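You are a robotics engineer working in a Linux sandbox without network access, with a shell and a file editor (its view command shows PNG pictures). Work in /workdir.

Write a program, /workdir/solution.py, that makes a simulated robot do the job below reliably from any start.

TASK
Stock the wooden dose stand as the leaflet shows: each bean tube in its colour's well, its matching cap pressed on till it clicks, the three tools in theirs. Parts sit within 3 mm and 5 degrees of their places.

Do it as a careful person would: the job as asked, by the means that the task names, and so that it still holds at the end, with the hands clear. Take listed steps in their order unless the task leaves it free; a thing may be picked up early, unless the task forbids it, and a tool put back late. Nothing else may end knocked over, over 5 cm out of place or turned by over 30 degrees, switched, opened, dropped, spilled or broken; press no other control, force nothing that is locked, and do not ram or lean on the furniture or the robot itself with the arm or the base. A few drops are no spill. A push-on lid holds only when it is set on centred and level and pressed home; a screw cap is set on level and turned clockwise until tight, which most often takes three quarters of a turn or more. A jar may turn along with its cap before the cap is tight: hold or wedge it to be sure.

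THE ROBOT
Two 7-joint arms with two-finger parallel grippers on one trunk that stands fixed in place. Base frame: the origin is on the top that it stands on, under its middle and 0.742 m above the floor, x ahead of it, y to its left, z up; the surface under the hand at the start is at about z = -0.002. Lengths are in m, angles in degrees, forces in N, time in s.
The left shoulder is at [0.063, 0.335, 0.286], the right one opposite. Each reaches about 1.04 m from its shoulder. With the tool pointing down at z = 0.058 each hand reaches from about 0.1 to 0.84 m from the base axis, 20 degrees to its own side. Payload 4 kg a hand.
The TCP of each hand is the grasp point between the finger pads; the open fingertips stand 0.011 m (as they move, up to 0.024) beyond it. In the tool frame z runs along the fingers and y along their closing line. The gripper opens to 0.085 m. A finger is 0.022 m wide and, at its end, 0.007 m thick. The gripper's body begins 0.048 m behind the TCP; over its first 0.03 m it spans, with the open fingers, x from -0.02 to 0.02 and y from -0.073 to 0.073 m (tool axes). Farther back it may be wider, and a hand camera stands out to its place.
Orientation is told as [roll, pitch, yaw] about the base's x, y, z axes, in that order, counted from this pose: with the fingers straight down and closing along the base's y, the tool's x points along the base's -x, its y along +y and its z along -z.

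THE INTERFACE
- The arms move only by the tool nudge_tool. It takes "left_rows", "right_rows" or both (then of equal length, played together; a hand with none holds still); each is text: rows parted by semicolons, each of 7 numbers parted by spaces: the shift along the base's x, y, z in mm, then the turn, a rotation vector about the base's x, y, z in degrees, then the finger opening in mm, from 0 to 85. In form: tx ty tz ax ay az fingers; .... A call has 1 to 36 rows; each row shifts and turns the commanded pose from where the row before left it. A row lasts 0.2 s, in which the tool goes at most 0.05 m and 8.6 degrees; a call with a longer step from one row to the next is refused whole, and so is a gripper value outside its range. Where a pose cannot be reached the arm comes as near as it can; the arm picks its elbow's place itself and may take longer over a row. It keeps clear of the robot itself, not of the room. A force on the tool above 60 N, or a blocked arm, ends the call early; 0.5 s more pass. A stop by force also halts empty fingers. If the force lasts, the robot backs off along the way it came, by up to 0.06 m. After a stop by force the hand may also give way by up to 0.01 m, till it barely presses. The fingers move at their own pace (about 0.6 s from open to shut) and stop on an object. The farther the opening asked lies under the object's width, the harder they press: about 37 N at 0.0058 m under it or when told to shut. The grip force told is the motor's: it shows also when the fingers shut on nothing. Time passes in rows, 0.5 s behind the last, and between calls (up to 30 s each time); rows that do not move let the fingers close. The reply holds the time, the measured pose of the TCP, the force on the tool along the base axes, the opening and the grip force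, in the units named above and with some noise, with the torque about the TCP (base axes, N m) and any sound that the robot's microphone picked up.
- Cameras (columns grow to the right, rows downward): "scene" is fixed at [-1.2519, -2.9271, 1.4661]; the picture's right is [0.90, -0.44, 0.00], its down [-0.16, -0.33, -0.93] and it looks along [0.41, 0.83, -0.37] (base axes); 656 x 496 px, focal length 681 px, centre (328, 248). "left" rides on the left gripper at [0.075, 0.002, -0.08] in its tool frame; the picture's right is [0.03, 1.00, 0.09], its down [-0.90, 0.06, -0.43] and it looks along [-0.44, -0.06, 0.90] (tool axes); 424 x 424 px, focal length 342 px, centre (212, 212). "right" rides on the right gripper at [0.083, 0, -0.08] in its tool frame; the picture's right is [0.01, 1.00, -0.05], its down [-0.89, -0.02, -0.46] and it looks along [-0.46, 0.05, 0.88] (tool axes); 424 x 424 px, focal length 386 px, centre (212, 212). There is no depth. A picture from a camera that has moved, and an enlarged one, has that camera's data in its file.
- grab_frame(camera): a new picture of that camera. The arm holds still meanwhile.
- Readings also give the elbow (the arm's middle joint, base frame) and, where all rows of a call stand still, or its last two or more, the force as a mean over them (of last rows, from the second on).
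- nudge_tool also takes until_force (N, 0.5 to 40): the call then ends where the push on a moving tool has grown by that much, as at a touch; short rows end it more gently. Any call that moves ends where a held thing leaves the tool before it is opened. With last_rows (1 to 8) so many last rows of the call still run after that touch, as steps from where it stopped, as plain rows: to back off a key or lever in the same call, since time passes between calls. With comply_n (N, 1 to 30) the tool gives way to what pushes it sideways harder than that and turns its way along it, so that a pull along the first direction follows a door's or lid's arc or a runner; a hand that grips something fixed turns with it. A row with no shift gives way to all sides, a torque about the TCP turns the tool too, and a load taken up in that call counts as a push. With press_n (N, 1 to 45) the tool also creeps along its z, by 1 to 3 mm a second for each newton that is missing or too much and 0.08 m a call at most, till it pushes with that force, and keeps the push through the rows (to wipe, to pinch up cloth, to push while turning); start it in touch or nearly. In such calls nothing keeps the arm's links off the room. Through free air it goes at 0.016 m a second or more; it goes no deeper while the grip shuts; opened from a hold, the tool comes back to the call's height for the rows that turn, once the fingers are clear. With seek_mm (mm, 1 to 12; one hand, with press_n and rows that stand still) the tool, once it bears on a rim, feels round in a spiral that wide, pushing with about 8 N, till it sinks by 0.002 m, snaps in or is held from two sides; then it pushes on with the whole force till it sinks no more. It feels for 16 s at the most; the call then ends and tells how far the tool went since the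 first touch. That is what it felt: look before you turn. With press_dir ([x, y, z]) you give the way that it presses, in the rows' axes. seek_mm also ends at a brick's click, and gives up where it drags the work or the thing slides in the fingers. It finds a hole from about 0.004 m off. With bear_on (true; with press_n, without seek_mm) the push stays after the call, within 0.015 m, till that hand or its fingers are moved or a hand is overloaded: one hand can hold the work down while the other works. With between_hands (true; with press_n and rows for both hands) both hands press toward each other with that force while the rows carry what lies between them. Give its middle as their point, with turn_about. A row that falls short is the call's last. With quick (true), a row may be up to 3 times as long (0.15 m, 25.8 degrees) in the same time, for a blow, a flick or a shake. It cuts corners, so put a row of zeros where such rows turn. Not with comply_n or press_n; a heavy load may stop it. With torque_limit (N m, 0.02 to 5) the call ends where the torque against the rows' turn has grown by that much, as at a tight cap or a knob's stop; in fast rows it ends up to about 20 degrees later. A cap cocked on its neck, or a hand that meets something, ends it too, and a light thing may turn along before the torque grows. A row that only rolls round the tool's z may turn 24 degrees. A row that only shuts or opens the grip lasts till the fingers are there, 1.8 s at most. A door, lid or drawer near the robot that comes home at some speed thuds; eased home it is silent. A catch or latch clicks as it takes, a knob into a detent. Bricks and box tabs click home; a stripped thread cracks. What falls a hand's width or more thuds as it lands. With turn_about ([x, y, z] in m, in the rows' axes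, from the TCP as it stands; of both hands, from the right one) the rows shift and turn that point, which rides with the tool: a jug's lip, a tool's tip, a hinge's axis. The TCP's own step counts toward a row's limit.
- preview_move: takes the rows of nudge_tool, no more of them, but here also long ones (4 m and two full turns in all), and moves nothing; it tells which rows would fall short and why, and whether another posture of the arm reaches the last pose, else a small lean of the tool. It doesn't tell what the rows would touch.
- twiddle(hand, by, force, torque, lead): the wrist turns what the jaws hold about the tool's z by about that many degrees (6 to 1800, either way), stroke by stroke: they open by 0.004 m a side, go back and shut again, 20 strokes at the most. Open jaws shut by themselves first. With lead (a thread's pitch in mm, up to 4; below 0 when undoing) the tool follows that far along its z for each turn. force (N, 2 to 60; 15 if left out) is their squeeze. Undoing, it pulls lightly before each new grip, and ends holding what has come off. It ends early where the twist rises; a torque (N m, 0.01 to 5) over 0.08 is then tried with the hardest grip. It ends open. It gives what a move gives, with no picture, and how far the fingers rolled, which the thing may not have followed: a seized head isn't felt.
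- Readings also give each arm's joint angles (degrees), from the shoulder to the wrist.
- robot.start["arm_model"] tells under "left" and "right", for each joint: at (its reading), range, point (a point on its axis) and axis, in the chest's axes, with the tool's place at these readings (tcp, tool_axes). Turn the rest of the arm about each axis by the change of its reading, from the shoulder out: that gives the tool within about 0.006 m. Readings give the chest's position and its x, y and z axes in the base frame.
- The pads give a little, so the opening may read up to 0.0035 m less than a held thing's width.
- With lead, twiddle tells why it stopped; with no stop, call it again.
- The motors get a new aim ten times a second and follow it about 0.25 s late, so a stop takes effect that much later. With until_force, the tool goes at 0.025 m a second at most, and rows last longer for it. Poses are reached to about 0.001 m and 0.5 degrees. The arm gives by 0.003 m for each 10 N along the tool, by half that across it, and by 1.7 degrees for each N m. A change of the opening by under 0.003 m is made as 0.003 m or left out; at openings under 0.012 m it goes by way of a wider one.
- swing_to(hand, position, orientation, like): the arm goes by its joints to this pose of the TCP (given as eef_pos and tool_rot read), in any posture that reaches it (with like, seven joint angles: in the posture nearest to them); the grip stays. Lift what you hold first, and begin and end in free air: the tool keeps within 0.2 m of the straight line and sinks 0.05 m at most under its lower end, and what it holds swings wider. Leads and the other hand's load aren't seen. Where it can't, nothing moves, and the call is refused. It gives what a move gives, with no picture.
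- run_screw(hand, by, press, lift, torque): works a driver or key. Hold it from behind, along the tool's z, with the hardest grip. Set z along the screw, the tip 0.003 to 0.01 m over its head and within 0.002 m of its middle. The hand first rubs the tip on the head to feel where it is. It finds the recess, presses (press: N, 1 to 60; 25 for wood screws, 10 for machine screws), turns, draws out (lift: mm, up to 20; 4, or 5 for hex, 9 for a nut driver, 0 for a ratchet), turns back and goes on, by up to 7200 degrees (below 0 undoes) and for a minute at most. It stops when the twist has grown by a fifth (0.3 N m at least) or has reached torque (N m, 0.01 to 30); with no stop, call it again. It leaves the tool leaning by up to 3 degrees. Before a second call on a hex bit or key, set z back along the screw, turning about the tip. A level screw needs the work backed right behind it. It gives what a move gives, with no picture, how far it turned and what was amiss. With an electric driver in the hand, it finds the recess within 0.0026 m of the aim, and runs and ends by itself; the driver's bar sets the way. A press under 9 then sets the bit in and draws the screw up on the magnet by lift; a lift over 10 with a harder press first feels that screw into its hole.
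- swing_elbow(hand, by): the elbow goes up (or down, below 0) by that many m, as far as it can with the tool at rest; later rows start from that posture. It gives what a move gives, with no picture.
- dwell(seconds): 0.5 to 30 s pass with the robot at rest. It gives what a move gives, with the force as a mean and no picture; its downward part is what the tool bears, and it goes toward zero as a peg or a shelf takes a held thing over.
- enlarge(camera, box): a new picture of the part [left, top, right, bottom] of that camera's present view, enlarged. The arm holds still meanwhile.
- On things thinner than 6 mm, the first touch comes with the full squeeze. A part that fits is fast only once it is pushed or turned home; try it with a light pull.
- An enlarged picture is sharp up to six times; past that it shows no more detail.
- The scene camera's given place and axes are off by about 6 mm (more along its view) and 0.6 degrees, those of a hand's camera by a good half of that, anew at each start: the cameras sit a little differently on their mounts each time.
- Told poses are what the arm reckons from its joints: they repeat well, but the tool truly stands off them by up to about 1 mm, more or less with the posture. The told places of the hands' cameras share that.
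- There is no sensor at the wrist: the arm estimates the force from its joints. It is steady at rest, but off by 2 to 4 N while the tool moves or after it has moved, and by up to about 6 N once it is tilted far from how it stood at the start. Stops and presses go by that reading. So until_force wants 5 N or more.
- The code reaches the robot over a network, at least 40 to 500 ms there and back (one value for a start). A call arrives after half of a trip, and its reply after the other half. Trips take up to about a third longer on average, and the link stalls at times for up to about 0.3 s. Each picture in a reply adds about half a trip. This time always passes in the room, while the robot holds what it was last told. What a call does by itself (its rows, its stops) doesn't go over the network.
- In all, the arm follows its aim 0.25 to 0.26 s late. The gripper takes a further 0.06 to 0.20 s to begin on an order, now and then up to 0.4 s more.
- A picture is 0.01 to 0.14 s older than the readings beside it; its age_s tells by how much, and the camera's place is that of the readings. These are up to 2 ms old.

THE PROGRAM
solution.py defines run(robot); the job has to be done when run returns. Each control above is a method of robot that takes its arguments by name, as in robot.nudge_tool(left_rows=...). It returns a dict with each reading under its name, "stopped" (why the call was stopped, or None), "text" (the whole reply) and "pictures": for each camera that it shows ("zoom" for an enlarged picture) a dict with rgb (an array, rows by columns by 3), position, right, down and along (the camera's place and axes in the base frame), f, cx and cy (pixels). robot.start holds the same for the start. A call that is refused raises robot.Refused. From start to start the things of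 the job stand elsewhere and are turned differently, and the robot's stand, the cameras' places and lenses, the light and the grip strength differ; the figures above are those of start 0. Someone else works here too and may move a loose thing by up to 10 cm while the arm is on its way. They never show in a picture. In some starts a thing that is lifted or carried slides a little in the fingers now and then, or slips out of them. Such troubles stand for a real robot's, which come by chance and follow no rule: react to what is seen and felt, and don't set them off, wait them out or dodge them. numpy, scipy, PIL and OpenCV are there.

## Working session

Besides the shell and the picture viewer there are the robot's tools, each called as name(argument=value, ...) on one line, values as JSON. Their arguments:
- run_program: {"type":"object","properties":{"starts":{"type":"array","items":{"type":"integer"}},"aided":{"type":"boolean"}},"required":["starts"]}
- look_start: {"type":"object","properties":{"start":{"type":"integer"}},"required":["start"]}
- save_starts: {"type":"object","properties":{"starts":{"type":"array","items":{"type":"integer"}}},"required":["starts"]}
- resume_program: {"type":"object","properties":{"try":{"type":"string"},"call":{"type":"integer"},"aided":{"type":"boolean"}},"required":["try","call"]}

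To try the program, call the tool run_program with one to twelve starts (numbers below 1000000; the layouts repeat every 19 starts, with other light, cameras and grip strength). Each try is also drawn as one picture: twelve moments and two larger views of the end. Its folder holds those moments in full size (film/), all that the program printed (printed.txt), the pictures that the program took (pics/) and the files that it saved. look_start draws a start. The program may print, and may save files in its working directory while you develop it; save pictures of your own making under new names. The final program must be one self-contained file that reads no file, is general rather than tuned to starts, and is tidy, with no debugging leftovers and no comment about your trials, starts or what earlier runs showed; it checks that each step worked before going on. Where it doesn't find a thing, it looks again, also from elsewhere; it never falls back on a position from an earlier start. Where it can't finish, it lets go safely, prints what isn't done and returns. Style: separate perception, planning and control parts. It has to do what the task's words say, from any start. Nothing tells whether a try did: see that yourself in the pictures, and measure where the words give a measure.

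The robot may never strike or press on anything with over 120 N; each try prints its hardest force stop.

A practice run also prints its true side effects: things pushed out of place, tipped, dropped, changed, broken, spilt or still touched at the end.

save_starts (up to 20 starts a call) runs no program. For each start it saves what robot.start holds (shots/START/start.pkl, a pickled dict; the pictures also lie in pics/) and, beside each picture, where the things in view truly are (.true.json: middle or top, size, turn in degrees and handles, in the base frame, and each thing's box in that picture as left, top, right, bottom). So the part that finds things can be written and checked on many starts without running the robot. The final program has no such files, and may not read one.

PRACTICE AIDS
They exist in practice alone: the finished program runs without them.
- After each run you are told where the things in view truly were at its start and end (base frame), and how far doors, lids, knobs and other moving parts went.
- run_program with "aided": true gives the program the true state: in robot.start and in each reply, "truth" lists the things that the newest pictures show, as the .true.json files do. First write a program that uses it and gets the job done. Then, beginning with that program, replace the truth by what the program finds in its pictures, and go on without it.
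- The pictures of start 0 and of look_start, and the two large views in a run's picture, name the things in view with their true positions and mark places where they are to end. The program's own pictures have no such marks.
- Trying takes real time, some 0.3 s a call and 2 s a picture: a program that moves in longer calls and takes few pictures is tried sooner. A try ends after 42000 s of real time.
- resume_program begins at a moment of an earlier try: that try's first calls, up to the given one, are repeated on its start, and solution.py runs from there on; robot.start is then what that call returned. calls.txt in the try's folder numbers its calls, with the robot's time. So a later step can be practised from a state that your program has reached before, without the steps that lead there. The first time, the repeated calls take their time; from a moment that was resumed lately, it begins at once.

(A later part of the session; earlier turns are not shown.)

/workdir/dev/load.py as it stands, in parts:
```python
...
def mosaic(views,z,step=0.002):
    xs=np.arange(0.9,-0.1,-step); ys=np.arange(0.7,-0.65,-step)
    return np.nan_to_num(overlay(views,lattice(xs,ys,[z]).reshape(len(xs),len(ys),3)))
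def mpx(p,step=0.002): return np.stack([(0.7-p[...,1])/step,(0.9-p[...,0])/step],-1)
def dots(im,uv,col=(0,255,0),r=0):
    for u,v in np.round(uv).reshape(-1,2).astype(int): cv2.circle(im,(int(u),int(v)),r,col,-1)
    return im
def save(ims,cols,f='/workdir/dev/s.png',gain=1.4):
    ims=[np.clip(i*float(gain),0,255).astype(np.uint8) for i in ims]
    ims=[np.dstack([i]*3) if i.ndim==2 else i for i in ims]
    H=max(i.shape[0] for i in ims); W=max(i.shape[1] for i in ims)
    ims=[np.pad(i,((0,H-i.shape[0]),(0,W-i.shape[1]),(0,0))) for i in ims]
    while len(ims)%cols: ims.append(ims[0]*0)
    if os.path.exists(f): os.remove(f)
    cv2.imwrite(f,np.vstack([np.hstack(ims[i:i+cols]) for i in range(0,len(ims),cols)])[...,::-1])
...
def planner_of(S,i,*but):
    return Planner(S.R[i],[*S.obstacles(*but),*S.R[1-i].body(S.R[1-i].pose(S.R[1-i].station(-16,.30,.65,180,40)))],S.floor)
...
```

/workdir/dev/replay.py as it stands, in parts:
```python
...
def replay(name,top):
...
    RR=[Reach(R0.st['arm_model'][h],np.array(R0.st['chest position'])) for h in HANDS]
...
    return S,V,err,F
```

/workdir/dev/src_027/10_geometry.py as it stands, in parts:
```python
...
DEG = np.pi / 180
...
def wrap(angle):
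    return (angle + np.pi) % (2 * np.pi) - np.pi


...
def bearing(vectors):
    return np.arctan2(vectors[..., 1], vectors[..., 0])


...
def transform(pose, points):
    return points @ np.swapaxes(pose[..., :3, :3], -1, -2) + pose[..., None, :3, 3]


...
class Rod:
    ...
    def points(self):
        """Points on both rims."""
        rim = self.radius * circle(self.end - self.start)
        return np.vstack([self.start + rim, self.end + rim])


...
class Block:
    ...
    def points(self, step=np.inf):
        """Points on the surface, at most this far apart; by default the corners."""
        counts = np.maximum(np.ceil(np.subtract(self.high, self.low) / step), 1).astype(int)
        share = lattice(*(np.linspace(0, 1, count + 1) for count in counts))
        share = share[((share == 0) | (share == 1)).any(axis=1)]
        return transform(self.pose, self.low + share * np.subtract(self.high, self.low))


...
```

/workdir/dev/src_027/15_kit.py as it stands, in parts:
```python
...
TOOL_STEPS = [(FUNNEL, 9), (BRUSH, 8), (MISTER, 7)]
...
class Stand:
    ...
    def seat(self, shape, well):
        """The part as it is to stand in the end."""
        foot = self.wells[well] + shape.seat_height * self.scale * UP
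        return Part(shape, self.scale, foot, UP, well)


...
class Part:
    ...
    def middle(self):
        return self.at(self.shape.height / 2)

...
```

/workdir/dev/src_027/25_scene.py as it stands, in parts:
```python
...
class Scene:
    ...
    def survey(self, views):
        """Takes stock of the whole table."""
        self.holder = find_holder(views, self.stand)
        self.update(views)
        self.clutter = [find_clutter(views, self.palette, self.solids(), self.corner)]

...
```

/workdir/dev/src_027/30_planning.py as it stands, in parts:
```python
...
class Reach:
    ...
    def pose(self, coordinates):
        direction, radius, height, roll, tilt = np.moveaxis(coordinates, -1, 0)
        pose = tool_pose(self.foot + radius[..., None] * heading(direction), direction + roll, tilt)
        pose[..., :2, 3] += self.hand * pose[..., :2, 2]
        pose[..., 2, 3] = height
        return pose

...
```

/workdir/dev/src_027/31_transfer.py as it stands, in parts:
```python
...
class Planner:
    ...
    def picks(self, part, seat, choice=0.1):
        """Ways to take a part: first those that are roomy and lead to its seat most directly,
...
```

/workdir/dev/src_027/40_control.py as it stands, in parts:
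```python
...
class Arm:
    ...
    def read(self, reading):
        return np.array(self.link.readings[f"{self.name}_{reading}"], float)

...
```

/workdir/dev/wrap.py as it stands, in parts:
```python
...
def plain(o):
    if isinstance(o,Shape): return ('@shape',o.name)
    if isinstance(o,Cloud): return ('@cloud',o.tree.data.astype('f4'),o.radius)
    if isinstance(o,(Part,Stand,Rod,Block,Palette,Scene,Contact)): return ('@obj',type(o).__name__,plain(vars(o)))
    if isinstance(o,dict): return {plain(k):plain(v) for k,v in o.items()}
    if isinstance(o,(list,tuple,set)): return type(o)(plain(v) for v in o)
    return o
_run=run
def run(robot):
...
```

```bash
cd /workdir; cat dev/replay.py; cat src/22_room.py src/24_clutter.py; ls runs/029_start158/pics | wc -l; ls runs/029_start162/pics | wc -l
```

```text
# rebuilds the scene from the pics/ of an unaided run
exec(open('/workdir/dev/load.py').read())
import json
def pics(name): return sorted(glob.glob(f'/workdir/runs/{name.replace("_","_start")}/pics/*zoom.json'),key=lambda f:int(os.path.basename(f).split('_')[0]))
R0=Recs('024_80'); MOUNT={R0[n]['hand']:R0[n]['mount'] for n in (0,5)}
def pview(f,hand,err=None):
    p=json.load(open(f)); p['rgb']=cv2.imread(f[:-4]+'png')[...,::-1]; v=View(p,hand,MOUNT[hand],0.085)
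    if err: v.pose=v.told@err[hand]
    return v
def replay(name,top):
    F=pics(name); H=['left']*7+['right']*7+['left']*4+['right']*4; V=[pview(f,h) for f,h in zip(F,H)]
    s=find_stand(V[:14]); s.pose[2,3]=top; s,err=calibrate(V,s)
    RR=[Reach(R0.st['arm_model'][h],np.array(R0.st['chest position'])) for h in HANDS]
    S=Scene(V[:14],s,[*MAST,*RR[0].column,*RR[1].column]); S.R=RR
    return S,V,err,F
LEAFLET_LEAN = 30 * DEG
LEAFLET_ASPECT = 0.73
LEAFLET_PROP = 0.12
HOLDER_SIZE = np.array([0.268, 0.103, 0.023])
HOLDER_DEPTH = 0.017
# From the table's far left corner: the far wall, and the left one by, under and behind its window.
WALLS = (((0.008, -2, -1), (1, 1, 2)), ((-0.5, 0.008, -1), (1, 1, 2)),
         ((-2, 0.008, -1), (1, 1, 0.42)), ((-2, 0.06, -1), (1, 1, 2)))
ROOM_YAWS = np.arange(-20, 20.1, 0.5) * DEG


def shared_support(views, points, tangent):
    """How well the views that show each point agree on an edge through it."""
    shown = np.array([view.shows(points) for view in views])
    support = np.array([view.edge_support(points, tangent) for view in views])
    return (support * shown).sum(axis=0) / (shown.sum(axis=0) + 0.5)


class EdgeMap:
    """The edges on a level plane that run roughly along the base's x, or along its y."""

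    STEP = 0.002
    AREA = ((-0.1, 1.0), (-0.7, 0.8))

    def __init__(self, views, height):
        self.grid = level_grid(self.AREA, self.STEP, height)
        self.xs, self.ys = self.grid[:, 0, 0], self.grid[0, :, 1]
        self.support = np.dstack([shared_support(views, self.grid, tangent)
                                  for tangent in np.eye(3)[:2]]).astype(np.float32)

    def turned(self, yaw):
        """Both maps over the axes of a frame that is turned by the yaw."""
        cells = (self.grid @ turned(yaw).T - self.grid[0, 0]) / self.STEP
        return np.moveaxis(sample(self.support, cells[..., 1::-1]), -1, 0)


def within(values, low, high):
    return (values >= low) & (values <= high)


def find_corner(edges):
    """The frame at the table's far left corner, along whose two edges the walls stand."""
    found = []
    for yaw in ROOM_YAWS:
        along_x, along_y = edges.turned(yaw)
        left = along_x[within(edges.xs, 0.12, 0.66)].mean(axis=0) * (edges.ys > 0.35)
        y = edges.ys[left.argmax()]
        far = along_y[:, within(edges.ys, y - 0.2, y)].mean(axis=1) * (edges.xs > 0.62)
        found.append((2 * left.max() + far.max(), yaw, edges.xs[far.argmax()], y))
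    _, yaw, x, y = max(found)
    return frame(turned(yaw)) @ frame(position=(x, y, edges.grid[0, 0, 2]))


def find_leaflet(views, edges, stand):
    """The card that leans behind the stand: first the line of its foot, then its two sides."""
    found = []
    for yaw in ROOM_YAWS:
        x, y, _ = stand.pose[:3, 3] @ turned(yaw)
        runs = ndimage.uniform_filter1d(edges.turned(yaw)[1], int(0.38 / edges.STEP), axis=1)
        foot = runs[:, within(edges.ys, y - 0.2, y + 0.2)].max(axis=1)
        foot *= within(edges.xs, x + 0.09, x + 0.3)
        found.append((foot.max(), yaw, edges.xs[foot.argmax()]))
    _, yaw, x = max(found)
    card = frame(turned(yaw)) @ frame(turned(0, LEAFLET_LEAN), (x, 0, stand.table_height))
    face = transform(card, lattice([0.0], edges.ys, np.linspace(0.01, 0.25, 40)))
    sides = shared_support(views, face, card[:3, 2]).reshape(len(edges.ys), -1).mean(axis=1)
    pairs = (sides + sides[:, None]) * within(edges.ys - edges.ys[:, None], 0.36, 0.48)
    right, left = edges.ys[list(np.unravel_index(pairs.argmax(), pairs.shape))]
    return Block(card, (0, right, 0), (LEAFLET_PROP, left, LEAFLET_ASPECT * (left - right)))


def find_next_leaflet(views, leaflet):
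    """Another job's card in line with the leaflet, by its left side; a list of one, or of none."""
    ys = leaflet.low[1] - np.arange(0.08, 0.4, 2 * MM)
    face = lattice(np.arange(-10, 11, 2) * MM, ys, np.linspace(0.005, 0.15, 16))
    sides = shared_support(views, transform(leaflet.pose, face), leaflet.pose[:3, 2])
    sides = sides.reshape(-1, len(ys), 16).mean(axis=2).max(axis=0)
    return [Block(leaflet.pose, (-0.01, left - 0.45, 0), (LEAFLET_PROP, left, 0.33))
            for left in ys[sides > max(0.8 * sides.max(), 0.35)][:1]]


def find_holder(views, stand):
    """The grey block in which the tools wait; a list of one, or of none."""
    size = HOLDER_SIZE * stand.scale
    edges = EdgeMap(views, stand.table_height + size[2])
    length, width = np.round(size[:2] / 2 / edges.STEP).astype(int)
    best, holder = 0.3, []
    for yaw in ROOM_YAWS[::2]:
        along_x, along_y = (blur(support, 1) for support in edges.turned(yaw))
        sides = ndimage.uniform_filter1d(along_x, 2 * length, axis=0)
        ends = ndimage.uniform_filter1d(along_y, 2 * width, axis=1)
        match = sum(np.roll(sides, way * width, 1) + np.roll(ends, way * length, 0)
                    for way in (-1, 1)) / 4
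        match *= stand.block.distance(edges.grid @ turned(yaw).T) > size[1] / 3
        if match.max() > best:
            best = match.max()
            pose = frame(turned(yaw)) @ frame(position=edges.grid.reshape(-1, 3)[match.argmax()])
            holder = [Block(pose, size * (-0.5, -0.5, -1), size * (0.5, 0.5, 0))]
    return holder


def find_clutter(views, palette, known, corner):
    """The other things on the table: the space above it through which no view sees it bare."""
    step = 0.01
    cells = level_grid(((0.0, 0.8), (-0.7, 0.6)), step, corner[2, 3] + 0.015)[:, :, None]
    cells = cells + np.arange(0, 0.28, step)[:, None] * UP
    taken = (transform(np.linalg.inv(corner), cells)[..., :2] < -0.04).all(axis=-1)
    votes = np.zeros(taken.shape)
    for view in views:
        pixels, shown = view.project(cells[taken]), view.shows(cells[taken])
        explained = cv2.dilate(view.silhouette(known), np.ones((11, 11)))
        votes[taken] += shown & (sample(explained, pixels) < 0.5)
        taken[taken] = ~shown | (sample(palette.busy(view), pixels) > 0.5)
    taken = ndimage.binary_opening(taken & (votes >= 2), np.ones((3, 3, 1)))
    return Cloud(cells[np.logical_and.accumulate(taken, axis=2)], step / 2)


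186
340
```

```bash
cd /workdir && cat src/30_planning.py src/31_transfer.py
```

```text
# ==================================================================================================
# Planning
# ==================================================================================================

FULL_OPENING = 0.085
ELBOW_DRIFT = 0.02
# Places along the arm's two links toward the elbow, and the room each needs as the elbow drifts.
LINK_SHARES = np.linspace(0.2, 1, 5)
LINK_RADII = np.array([0.047, 0.047, 0.05, 0.065, 0.08]) + ELBOW_DRIFT * LINK_SHARES
ROW_SHIFT = 0.042
ROW_TURN = 8 * DEG

MAST = (
    Rod(np.zeros(3), 0.085 * UP, 0.052),
    Block(frame(), (-0.12, -0.026, 0.08), (0.072, 0.036, 0.105)),
    Rod(np.array([-0.005, 0.0, 0.1]), np.array([-0.2, 0.01, 0.78]), 0.025),
)


@dataclass
class Hull:
    """Balls in the tool frame that stand for the hand and for what it holds."""
    centres: np.ndarray
    radii: np.ndarray

    def __add__(self, other):
        return Hull(np.vstack([self.centres, other.centres]), np.hstack([self.radii, other.radii]))

    @staticmethod
    def around(points, radius):
        return Hull(points, np.full(len(points), radius))


@lru_cache(maxsize=None)
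def hand_hull(opening):
    tool = frame()
    palm = Block(tool, (-0.02, -0.04, -0.1), (0.02, 0.04, -0.048))
    connector = Block(tool, (-0.055, -0.02, -0.125), (-0.03, 0.02, -0.082))
    camera = Block(tool, (0.063, -0.024, -0.12), (0.106, 0.024, -0.076))
    wrist_camera = Block(tool, (0.04, -0.046, -0.175), (0.08, 0.046, -0.13))
    hull = Hull.around(np.outer([-0.125, -0.15, -0.18, -0.21, -0.24], UP), 0.048)
    hull += Hull.around(np.outer([-0.275, -0.31], UP), 0.062)
    for block in (palm, connector, camera, wrist_camera):
        hull += Hull.around(block.points(0.025), 5 * MM)
    for block, step in zip(finger_blocks(opening), itertools.cycle((8, 12, 19, 14, 14))):
        hull += Hull.around(block.points(step * MM), step * MM / 10)
    return hull


def part_hull(part):
    heights = np.linspace(0, part.shape.height, 2 + int(part.shape.height / 0.012))
    rim = part.scale * circle(part.axis)
    return Hull.around(np.vstack([part.at(height) + part.shape.radius_at(height) * rim
                                  for height in heights]), MM)


def loaded_hulls(opening, load):
    """The hand with its load, and the load as far down between the pads as it may slide."""
    slid = replace(load, foot=load.foot + load.shape.slip_room * UP)
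    return [hand_hull(round(opening, 3)) + part_hull(load), part_hull(slid)]


def clearance(points, radii, obstacles):
    """The least gap between any ball and any obstacle, for each stack of balls."""
    return np.min([(obstacle.distance(points) - radii).min(axis=-1) for obstacle in obstacles], 0)


class Reach:
    """What one arm can do with its elbow up."""

    def __init__(self, model, chest):
        joints = np.array(model["point"]) + chest
        self.joints = list(zip(joints, np.array(model["axis"]), np.array(model["at"]) * DEG))
        self.tool = frame(np.array(model["tool_axes"]).T, model["tcp"] + chest)
        self.foot = joints[0] * (1, 1, 0)
        self.shoulder = self.foot + joints[1, 2] * UP
        self.upper_arm = norm(joints[3] - joints[1])
        self.forearm = norm(joints[5] - joints[3])
        self.hand = norm(self.tool[:3, 3] - joints[5])
        self.limits = (np.array(model["range"])[:, 1] - (5, 5, 5, 2, 40, 5, 12)) * DEG
        outward = np.array([UP, joints[5] - joints[3], model["tool_axes"][2]])
        self.senses = np.ones(7)
        self.senses[[0, 4, 6]] = np.sign(dot(np.array(model["axis"])[[0, 4, 6]], outward))
        self.column = (Rod(self.foot, self.shoulder, 0.05),
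                       Rod(self.shoulder - 0.07 * UP, self.shoulder + 0.05 * UP, 0.07),
                       Block(frame(position=self.foot), (-0.05, -0.05, 0), (0.05, 0.05, 0.002)))

    def station(self, direction, radius, height, roll, tilt):
        """The coordinates of a station that is given for the left arm, with angles in degrees."""
        side = np.sign(self.foot[1])
        return np.array([side * direction * DEG, radius, height,
                         np.pi + side * (roll - 180) * DEG, tilt * DEG])

    def wrist(self, poses):
        return poses[..., :3, 3] - self.hand * poses[..., :3, 2]

    def elbow(self, poses):
        line = self.wrist(poses) - self.shoulder
        span = norm(line)
        along = (span ** 2 + self.upper_arm ** 2 - self.forearm ** 2) / (2 * span)
        rise = np.sqrt(np.maximum(self.upper_arm ** 2 - along ** 2, 0))
        line = unit(line)
        return (self.shoulder + along[..., None] * line
                + rise[..., None] * unit(UP - line[..., 2:] * line))

    def joint_angles(self, poses):
        wrist, elbow, fingers = self.wrist(poses), self.elbow(poses), poses[..., :3, 2]
        upper_arm, forearm = elbow - self.shoulder, unit(wrist - elbow)
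        direction = bearing(wrist - self.foot)
        elbow_axis, wrist_axis = heading(direction + np.pi / 2), np.cross(forearm, fingers)
        return self.senses * np.stack([
            direction, angle_about(elbow_axis, UP, upper_arm), np.zeros_like(direction),
            angle_between(upper_arm, forearm), angle_about(forearm, elbow_axis, wrist_axis),
            angle_between(forearm, fingers), angle_about(fingers, -wrist_axis, poses[..., :3, 1]),
        ], axis=-1)

    def slack(self, poses):
        """The angle left before a joint comes near its end or the arm near a singular pose."""
        angles = np.abs(self.joint_angles(poses))
        return np.min([(self.limits - angles).min(axis=-1),
                       angles[..., 3] - 25 * DEG, angles[..., 5] - 14 * DEG,
                       angle_between(self.wrist(poses) - self.shoulder, UP) - 20 * DEG], axis=0)

    def clearance(self, poses, hull, obstacles):
        """The least gap of the hand, its load and the arm to the obstacles."""
        wrist, elbow = self.wrist(poses)[..., None, :], self.elbow(poses)[..., None, :]
        foreign = [obstacle for obstacle in obstacles if obstacle not in self.column]
        links = [clearance(end + LINK_SHARES[:, None] * (elbow - end), LINK_RADII, foreign)
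                 for end in (wrist, self.shoulder)]
        return np.min([*links, clearance(transform(poses, hull.centres), hull.radii, obstacles)], 0)

    def posture(self, angles):
        """The joints' places and axes, and the tool's pose, at these joint angles."""
        chain, points, axes = frame(), [], []
        for (point, axis, start), angle in zip(self.joints, angles):
            points.append(chain[:3] @ np.r_[point, 1])
            axes.append(chain[:3, :3] @ axis)
            chain = chain @ pivoted(Rotation.from_rotvec(axis * (angle - start)).as_matrix(), point)
        return np.array(points), np.array(axes), chain @ self.tool

    def steady_count(self, angles, poses):
        """How many of the poses the arm passes before its elbow may have drifted too far sideways.
        On its own it turns the joints as little as it can, but less surely so as the hand leans."""
        for count, pose in enumerate(poses):
            for _ in range(3):
                points, axes, tool = self.posture(angles)
                jacobian = np.hstack([np.cross(axes, tool[:3, 3] - points), axes]).T
                miss = np.r_[pose[:3, 3] - tool[:3, 3], rotation_between(tool, pose)]
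                angles = angles + np.linalg.pinv(jacobian) @ miss
            doubt = 0.035 * angle_between(pose[:3, 2], poses[0, :3, 2])
            if norm(points[3] - self.elbow(pose)) + doubt > ELBOW_DRIFT:
                return count
        return len(poses)

    def body(self, pose):
        """The arm as an obstacle to the other one."""
        wrist, elbow, fingers = self.wrist(pose), self.elbow(pose), pose[:3, 2]
        return [*self.column, Rod(self.shoulder, elbow, 0.08), Rod(elbow, wrist, 0.08),
                Rod(wrist - 0.06 * fingers, pose[:3, 3] + 0.03 * fingers, 0.08),
                Block(pose, (0, -0.06, -0.19), (0.12, 0.06, -0.06))]

    def coordinates(self, pose, roll=np.pi):
        """Bearing and radius of the wrist, height of the TCP, roll (nearest to this) and tilt."""
        offset = self.wrist(pose) - self.foot
        yaw, tilt = yaw_and_tilt(pose)
        roll = roll + wrap(yaw - bearing(offset) - roll)
        return np.stack([bearing(offset), norm(offset[..., :2]), pose[..., 2, 3], roll, tilt], -1)

    def pose(self, coordinates):
        direction, radius, height, roll, tilt = np.moveaxis(coordinates, -1, 0)
        pose = tool_pose(self.foot + radius[..., None] * heading(direction), direction + roll, tilt)
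        pose[..., :2, 3] += self.hand * pose[..., :2, 2]
        pose[..., 2, 3] = height
        return pose

    def sweep(self, corners, pace=1.0):
        """Poses a row apart along a polygon in the arm's coordinates, eased in and out."""
        poses = []
        for start, end in zip(corners, corners[1:]):
            fine = self.pose(np.linspace(start, end, 9))
            rows = 8 * max(max(norm(b[:3, 3] - a[:3, 3]) / ROW_SHIFT,
                               norm(rotation_between(a, b)) / ROW_TURN)
                           for a, b in zip(fine, fine[1:]))
            if rows > 0.01 or not poses:
                poses.extend(self.pose(start + eased(rows / pace)[:, None] * (end - start)))
        return np.array(poses)


def eased(rows):
    """Shares of a way that is so many full rows long, with a half step at either end."""
    steps = np.r_[0.5, np.ones(max(int(np.ceil(rows)) - 1, 0)), 0.5]
    return np.cumsum(steps) / steps.sum()


YAWS = np.arange(0, 360, 6) * DEG
TILTS = np.array([0, -12, 12, -24, 24, -36, 36, -45, 45, -55, 55]) * DEG
STEEPEST_TILT = 56 * DEG
MARGINS = (9 * MM, 4 * MM)
RELEASE_MARGIN = 4 * MM
AMPLE_GAP = 10 * MM
ROLL_STROKE = 18 * MM
SPINE = np.array([0.5, 0.12, 0.88])


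@dataclass
class Contact:
    """A pose of the tool at a part, reached and left straight from above."""
    pose: np.ndarray
    opening: float
    rise: float
    merit: float
    stroke: np.ndarray = None

    @property
    def above(self):
        return shifted(self.pose, self.rise * UP)


def best_first(contacts):
    return sorted(contacts, key=lambda contact: -contact.merit)


def heights(hull, poses=np.eye(4)):
    return transform(poses, hull.centres)[..., 2]


def pinch_poses(part, height, yaws, tilt):
    """Tool poses that pinch a part at this height, with the fingertips off what it rests on."""
    rotations = tool_pose(part.foot, yaws, tilt)[..., :3, :3]
    tips = part.at(height) + part.shape.grip_depth * rotations[..., 2]
    ground = heights(part_hull(part)).min()
    tips[..., 2] = np.maximum(tips[..., 2], ground + 2 * MM + 0.011 * abs(np.sin(tilt)))
    return frame(rotations, tips - finger_reach(2 * part.radius) * rotations[..., 2])


def clearing_rise(part, pose):
    """How far the hand rises from this pose to be well clear of the part."""
    return heights(part_hull(part)).max() - heights(hand_hull(0.0), pose).min() + 0.025


def carried_along(pose, before, after):
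    """A pose at a part, after the part has shifted and turned on the table."""
    turn = turned(0.0 if before.on_end else bearing(after.axis) - bearing(before.axis))
    return pivoted(turn, before.grip, after.grip - before.grip) @ pose


def pinched(part, tool):
    """The part in the tool frame, once the pads have centred and squared it."""
    load = part.moved(np.linalg.inv(tool))
    return replace(load, foot=load.foot * (1, 0, 1), axis=unit(load.axis * (1, 0, 1)))


def righting(load):
    """The tool's tilt that rights a load as far as it can, and the quarter turns that are left."""
    tilt = np.arctan2(load.axis[0], -load.axis[2])
    turns = np.ceil(max(abs(tilt) - STEEPEST_TILT, 0) / (np.pi / 2))
    return tilt - np.sign(tilt) * turns * np.pi / 2, turns


def setting_poses(load, foot, yaws):
    """The tool poses that right a load and bring its foot to this point."""
    rotations = tool_pose(foot, yaws, righting(load)[0])[..., :3, :3]
    return frame(rotations, foot - rotations @ load.foot)


class Planner:
    """Plans the moves of one arm among the obstacles."""

    def __init__(self, reach, obstacles, floor):
        self.reach = reach
        self.obstacles = obstacles
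        self.floor = floor

    def route(self, start, goal, hulls):
        """The corners of a clear way between two sets of arm coordinates, or None."""
        reach = self.reach
        obstacles = [*self.obstacles, Block(frame(), (-2, -2, -1), (2, 2, self.floor))]
        ends = reach.pose(np.array([start, goal]))
        end_gaps = [reach.clearance(ends, hull, obstacles) for hull in hulls]
        least_slack = min(0.0, reach.slack(ends).min() - 2 * DEG)

        def are_free(poses):
            away = norm(poses[:, None, :2, 3] - ends[:, :2, 3])
            wanted = ((gaps - MM + 0.12 * away).min(axis=1, initial=12 * MM) for gaps in end_gaps)
            return all(np.all(reach.clearance(poses, hull, obstacles) >= least)
                       for hull, least in zip(hulls, wanted))

        def is_free(*corners):
            poses = reach.sweep(corners, 0.5)
            in_reach = reach.slack(poses).min() >= least_slack
            return in_reach and are_free(poses[::5]) and are_free(poses)

        for height in min(max(start[2], goal[2]), 0.22) + np.arange(0, 0.16, 0.025):
            raised = [np.r_[end[:2], max(end[2], height), end[3:]] for end in (start, goal)]
            if is_free(start, *raised, goal):
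                return [start, *raised, goal]
        return detour(start, goal, is_free)

    def rate(self, poses, opening, rise):
        """Those of the poses that the arm can come down to, the roomiest first."""
        ways = shifted(poses[:, None], np.linspace(0, rise, 4)[:, None] * UP)
        slack = self.reach.slack(ways).min(axis=1)
        hull = hand_hull(round(opening, 3))
        usable = (slack > 0) & (heights(hull, poses).min(axis=1) > self.floor + MM)
        if not usable.any():
            return []
        gaps = self.reach.clearance(ways[usable], hull, self.obstacles).min(axis=1)
        roll = self.reach.coordinates(poses[usable])[:, 3]
        merits = (np.minimum(gaps / AMPLE_GAP, 1) + 0.1 * np.minimum(gaps / 0.03, 1)
                  + 0.2 * np.minimum(slack[usable] / (8 * DEG), 1) - 0.02 * np.abs(roll - np.pi))
        return best_first(Contact(pose, opening, rise, merit)
                          for pose, merit, gap in zip(poses[usable], merits, gaps) if gap > 0)

    def picks(self, part, seat, choice=0.1):
        """Ways to take a part: first those that are roomy and lead to its seat most directly,
        then some that are worse by up to the choice."""
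        shape = part.shape
        sides = [YAWS] if part.on_end else bearing(part.axis) + np.array([[0.0], [np.pi]])
        places = [(shape.grip_height, 0.0)]
        if not part.on_end and shape.is_slender:
            places += zip(shape.height * SPINE, (0.5, 1.5, 1.5))
        picks = []
        for (height, cost), tilt, yaws, margin in itertools.product(places, TILTS, sides, MARGINS):
            poses = pinch_poses(part, height, yaws, tilt)
            load = pinched(part, poses[0])
            next_tilt, turns = righting(load)
            cost += 0.6 * max(abs(tilt), abs(next_tilt)) + 0.4 * (margin < MARGINS[0]) + 1.6 * turns
            if picks and picks[0].merit > 1.1 + choice - cost:
                continue
            rated = self.rate(poses, 2 * (part.radius + margin), clearing_rise(part, poses[0]))
            if rated and not turns and not self.settings(load, seat):
                cost += 0.5
            picks = best_first([*picks, *(replace(pick, merit=pick.merit - cost)
                                          for pick in rated[::3])])
        return picks

    def settings(self, load, seat):
        """Ways to put a load into its seat, the best first."""
        if righting(load)[1]:
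            return []
        return self.rate(setting_poses(load, seat.foot, YAWS), 2 * (load.radius + RELEASE_MARGIN),
                         load.shape.seat_depth + load.shape.slip_room + 0.008)

    def layovers(self, load, seat, planners, random):
        """Ways to put a load down on a free spot, where one of the planners can take it anew."""
        spots = random.uniform((0.12, -0.42, self.floor), (0.6, 0.42, self.floor), (1500, 3))
        trial = setting_poses(load, np.zeros(3), 0.0)
        sink = min(*heights(part_hull(load), trial), *heights(hand_hull(0.0), trial) - 2 * MM)
        poses = setting_poses(load, spots - sink * UP, random.choice(YAWS, len(spots)))
        room = clearance(transform(poses, part_hull(load).centres[::5]), 0, self.obstacles)
        ways = self.rate(poses[room > 0.025], 2 * (load.radius + RELEASE_MARGIN), 0.05)
        layovers = []
        for way in sorted(ways, key=lambda way: -random.normal(way.merit, 0.15)):
            onward = [pick.merit for planner in planners
                      for pick in planner.picks(load.moved(way.pose), seat)]
            merit = way.merit + max(onward, default=-4)
            layovers = best_first([*layovers, replace(way, merit=merit)])
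            if layovers[0].merit > 2.4 - 0.02 * len(layovers):
                break
        return layovers

    def drags(self, part, seat):
        """Ways to press on a wedged part and draw it toward where it can be taken."""
        hull = part_hull(part)
        gap = min(clearance(hull.centres, 0, self.obstacles), MM)
        ways = heading(bearing(part.axis) + np.array([90, 270, 0, 180, 45, 135, 225, 315]) * DEG)
        ways = ways if part.on_end else ways[:4]
        for length in np.arange(0.015, 0.2, 0.015):
            ways = [way for way in ways
                    if clearance(hull.centres + length * way, 0, self.obstacles) > gap - 2 * MM]
            for way in ways:
                if self.picks(replace(part, foot=part.foot + length * way), seat):
                    rolls = not part.on_end and abs(dot(way, part.axis)) < 0.5
                    stroke = way * (ROLL_STROKE if rolls else min(length, 0.04))
                    drags = [replace(press, stroke=stroke) for press in self.presses(part, way)
                             if self.rate(shifted(press.pose[None], stroke), 0.0, 0.05)]
                    if drags:
                        return drags
        return []

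    def presses(self, part, way):
        """Ways to set the shut fingertips on top of a part, the best first."""
        shape, presses = part.shape, []
        shares = SPINE if shape.is_slender and not part.on_end else SPINE[:1]
        for share, tilt in itertools.product(shares, TILTS[:9]):
            section = part.scale * shape.radius_at(share * shape.height)
            point = part.at(share * shape.height) + UP * (
                norm(part.top - part.middle) if part.on_end else section / norm(part.axis[:2]))
            point -= 0.3 * section * way * bool(tilt)
            poses = tool_pose(point, bearing(way) + YAWS[::5], tilt)
            poses = poses @ frame(position=(0.011 * np.sign(tilt), 0, -finger_reach(0)))
            cost = 2 * abs(tilt) + 2 * abs(share - 0.5)
            presses += [replace(press, merit=press.merit - cost + abs(dot(press.pose[:3, 0], way)))
                        for press in self.rate(poses, 0.0, 0.02)]
        return best_first(presses)

    def lookouts(self, point, mount, distance):
        """Poses from which the camera sees a point from different sides, sorted by their roll."""
        yaws, tilts = lattice(YAWS[::3], TILTS[:5]).T
        focus = mount[:3, 3] + distance * mount[:3, 2]
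        poses = tool_pose(point, yaws, tilts) @ frame(position=-focus)
        gaps = self.reach.clearance(poses, hand_hull(FULL_OPENING), self.obstacles)
        sights = (poses @ mount)[:, :3, 2]
        usable = (gaps > 0.015) & (self.reach.slack(poses) > 3 * DEG) & (sights[:, 2] < -0.75)
        poses, sights = poses[usable], sights[usable]
        chosen, apart = [], 1 - sights[:, 2]
        while len(chosen) < 4 and apart.max(initial=0) > 10 * DEG:
            chosen.append(poses[apart.argmax()])
            apart = np.minimum(apart, angle_between(sights, sights[apart.argmax()]))
        return sorted(chosen, key=lambda pose: self.reach.coordinates(pose)[3])


def detour(start, goal, is_free):
    """Grows random ways from both ends till two of them meet; the corners that are needed."""
    random = np.random.default_rng(0)
    outward, inward = [[start]], [[goal]]
    for attempt in range(600):
        ways, others = (outward, inward) if attempt % 2 else (inward, outward)
        way = ways[random.integers(len(ways))]
        step = random.normal((0, 0, 0.05, 0, 0), (20 * DEG, 0.08, 0.05, 30 * DEG, 10 * DEG))
        step = (step + 0.3 * (others[0][0] - way[-1])) * (random.random(5) < 0.6)
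        corner = way[-1] + random.uniform(0.2, 1) * step
        if not is_free(way[-1], corner):
            continue
        ways.append([*way, corner])
        for other in others[:1] + others[1:][-3:]:
            if is_free(corner, other[-1]):
                corners = ways[-1] + other[::-1] if ways is outward else other + ways[-1][::-1]
                for index in range(len(corners) - 2, 0, -1):
                    if is_free(corners[index - 1], corners[index + 1]):
                        del corners[index]
                return corners
    return None
```

```bash
cd /workdir && cat > /tmp/t.py <<'E'
exec(open('/workdir/dev/replay.py').read())
n,top=sys.argv[1],float(sys.argv[2])
S,V,err,F=replay(n,top)
S.survey(V)
print(n,'corner',S.corner[:3,3],bearing(S.corner[:3,0])/DEG,'scale',S.stand.scale,'holder',[(h.pose[:3,3],bearing(h.pose[:3,0])/DEG) for h in S.holder])
print({f'{s[0].name}{s[1]}':p.middle.round(3).tolist() for s,p in S.parts.items()},S.doubtful and [s[0].name for s in S.doubtful])
m=mosaic(V[:14],S.floor+0.01,0.0015)
for s,p in S.parts.items(): cv2.putText(m,f'{s[0].name[0]}{s[1]}',tuple((mpx(p.middle,0.0015)+8).astype(int)),0,0.4,(255,255,0),1)
for c in S.clutter: dots(m,mpx(c.tree.data,0.0015),(255,0,0),1)
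dots(m,mpx(transform(S.corner,np.array([[-t,0,0] for t in np.arange(0,.8,.01)]+[[0,-t,0] for t in np.arange(0,1,.01)])),0.0015),(0,255,0),1)
for h in S.holder: dots(m,mpx(h.points(0.02),0.0015),(0,255,255),1)
save([m],1,f'/workdir/dev/m{sys.argv[3]}.png')
exec(open('/workdir/dev/wrap.py').read().split('_run=run')[0]); R=S.R; del S.R
pickle.dump((plain(S),err),open(f'/workdir/dev/cache/r{n}.pkl','wb')); S.R=R
for st in TOOL_STEPS:
    for i in (0,1): print(st[0].name,i,len(planner_of(S,i,st).picks(S.parts[st],S.stand.seat(*st))))
E
python3 /tmp/t.py 029_158 0.0365 0 > /tmp/a.txt & python3 /tmp/t.py 029_162 0.0385 1 > /tmp/b.txt; wait; cat /tmp/a.txt /tmp/b.txt; python3 -c "
import cv2,numpy as np,os
os.remove('dev/s.png'); cv2.imwrite('dev/s.png',np.hstack([cv2.imread(f'dev/m{i}.png') for i in (0,1)]))"
```

```text
029_158 corner [ 0.70409205  0.552625   -0.00379401] 6.000000000000001 scale 0.9780102486831356 holder [(array([0.39017883, 0.3616635 , 0.01870023]), np.float64(-4.0))]
{'tube0': [0.473, -0.031, 0.046], 'tube1': [0.448, 0.189, 0.046], 'tube2': [0.241, 0.172, 0.046], 'tube3': [0.187, 0.181, 0.046], 'tube4': [0.271, 0.246, 0.046], 'cap0': [0.252, -0.113, 0.004], 'cap1': [0.461, -0.218, 0.004], 'cap2': [0.26, -0.167, 0.004], 'cap3': [0.244, 0.002, 0.004], 'cap4': [0.178, 0.125, 0.004], 'tube5': [0.356, 0.262, 0.046], 'cap5': [0.374, -0.135, 0.004], 'tube6': [0.432, 0.446, 0.046], 'cap6': [0.462, -0.105, 0.004], 'brush8': [0.492, 0.327, 0.054], 'mister7': [0.11, 0.321, 0.004], 'funnel9': [0.191, 0.367, 0.02]} ['mister']
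funnel 0 3
funnel 1 4
brush 0 16
brush 1 10
mister 0 0
mister 1 0
029_162 corner [ 0.68666458  0.47734658 -0.00209474] 4.5 scale 0.9853092277313801 holder [(array([0.37323762, 0.29166021, 0.02056738]), np.float64(7.0))]
{'tube0': [0.458, 0.179, 0.048], 'tube1': [0.445, 0.106, 0.048], 'tube2': [0.381, 0.396, 0.048], 'tube3': [0.431, 0.41, 0.048], 'tube4': [0.535, 0.311, 0.047], 'cap0': [0.218, -0.23, 0.006], 'cap1': [0.457, -0.013, 0.006], 'cap2': [0.474, -0.241, 0.006], 'cap3': [0.352, -0.158, 0.006], 'cap4': [0.155, -0.312, 0.006], 'tube5': [0.125, 0.24, 0.047], 'cap5': [0.159, -0.032, 0.006], 'tube6': [0.159, 0.127, 0.048], 'cap6': [0.282, -0.253, 0.006], 'brush8': [0.482, 0.28, 0.056], 'mister7': [0.37, 0.319, 0.043], 'funnel9': [0.244, 0.379, 0.021]} ['tube']
funnel 0 4
funnel 1 3
brush 0 19
brush 1 4
mister 0 18
mister 1 7
```

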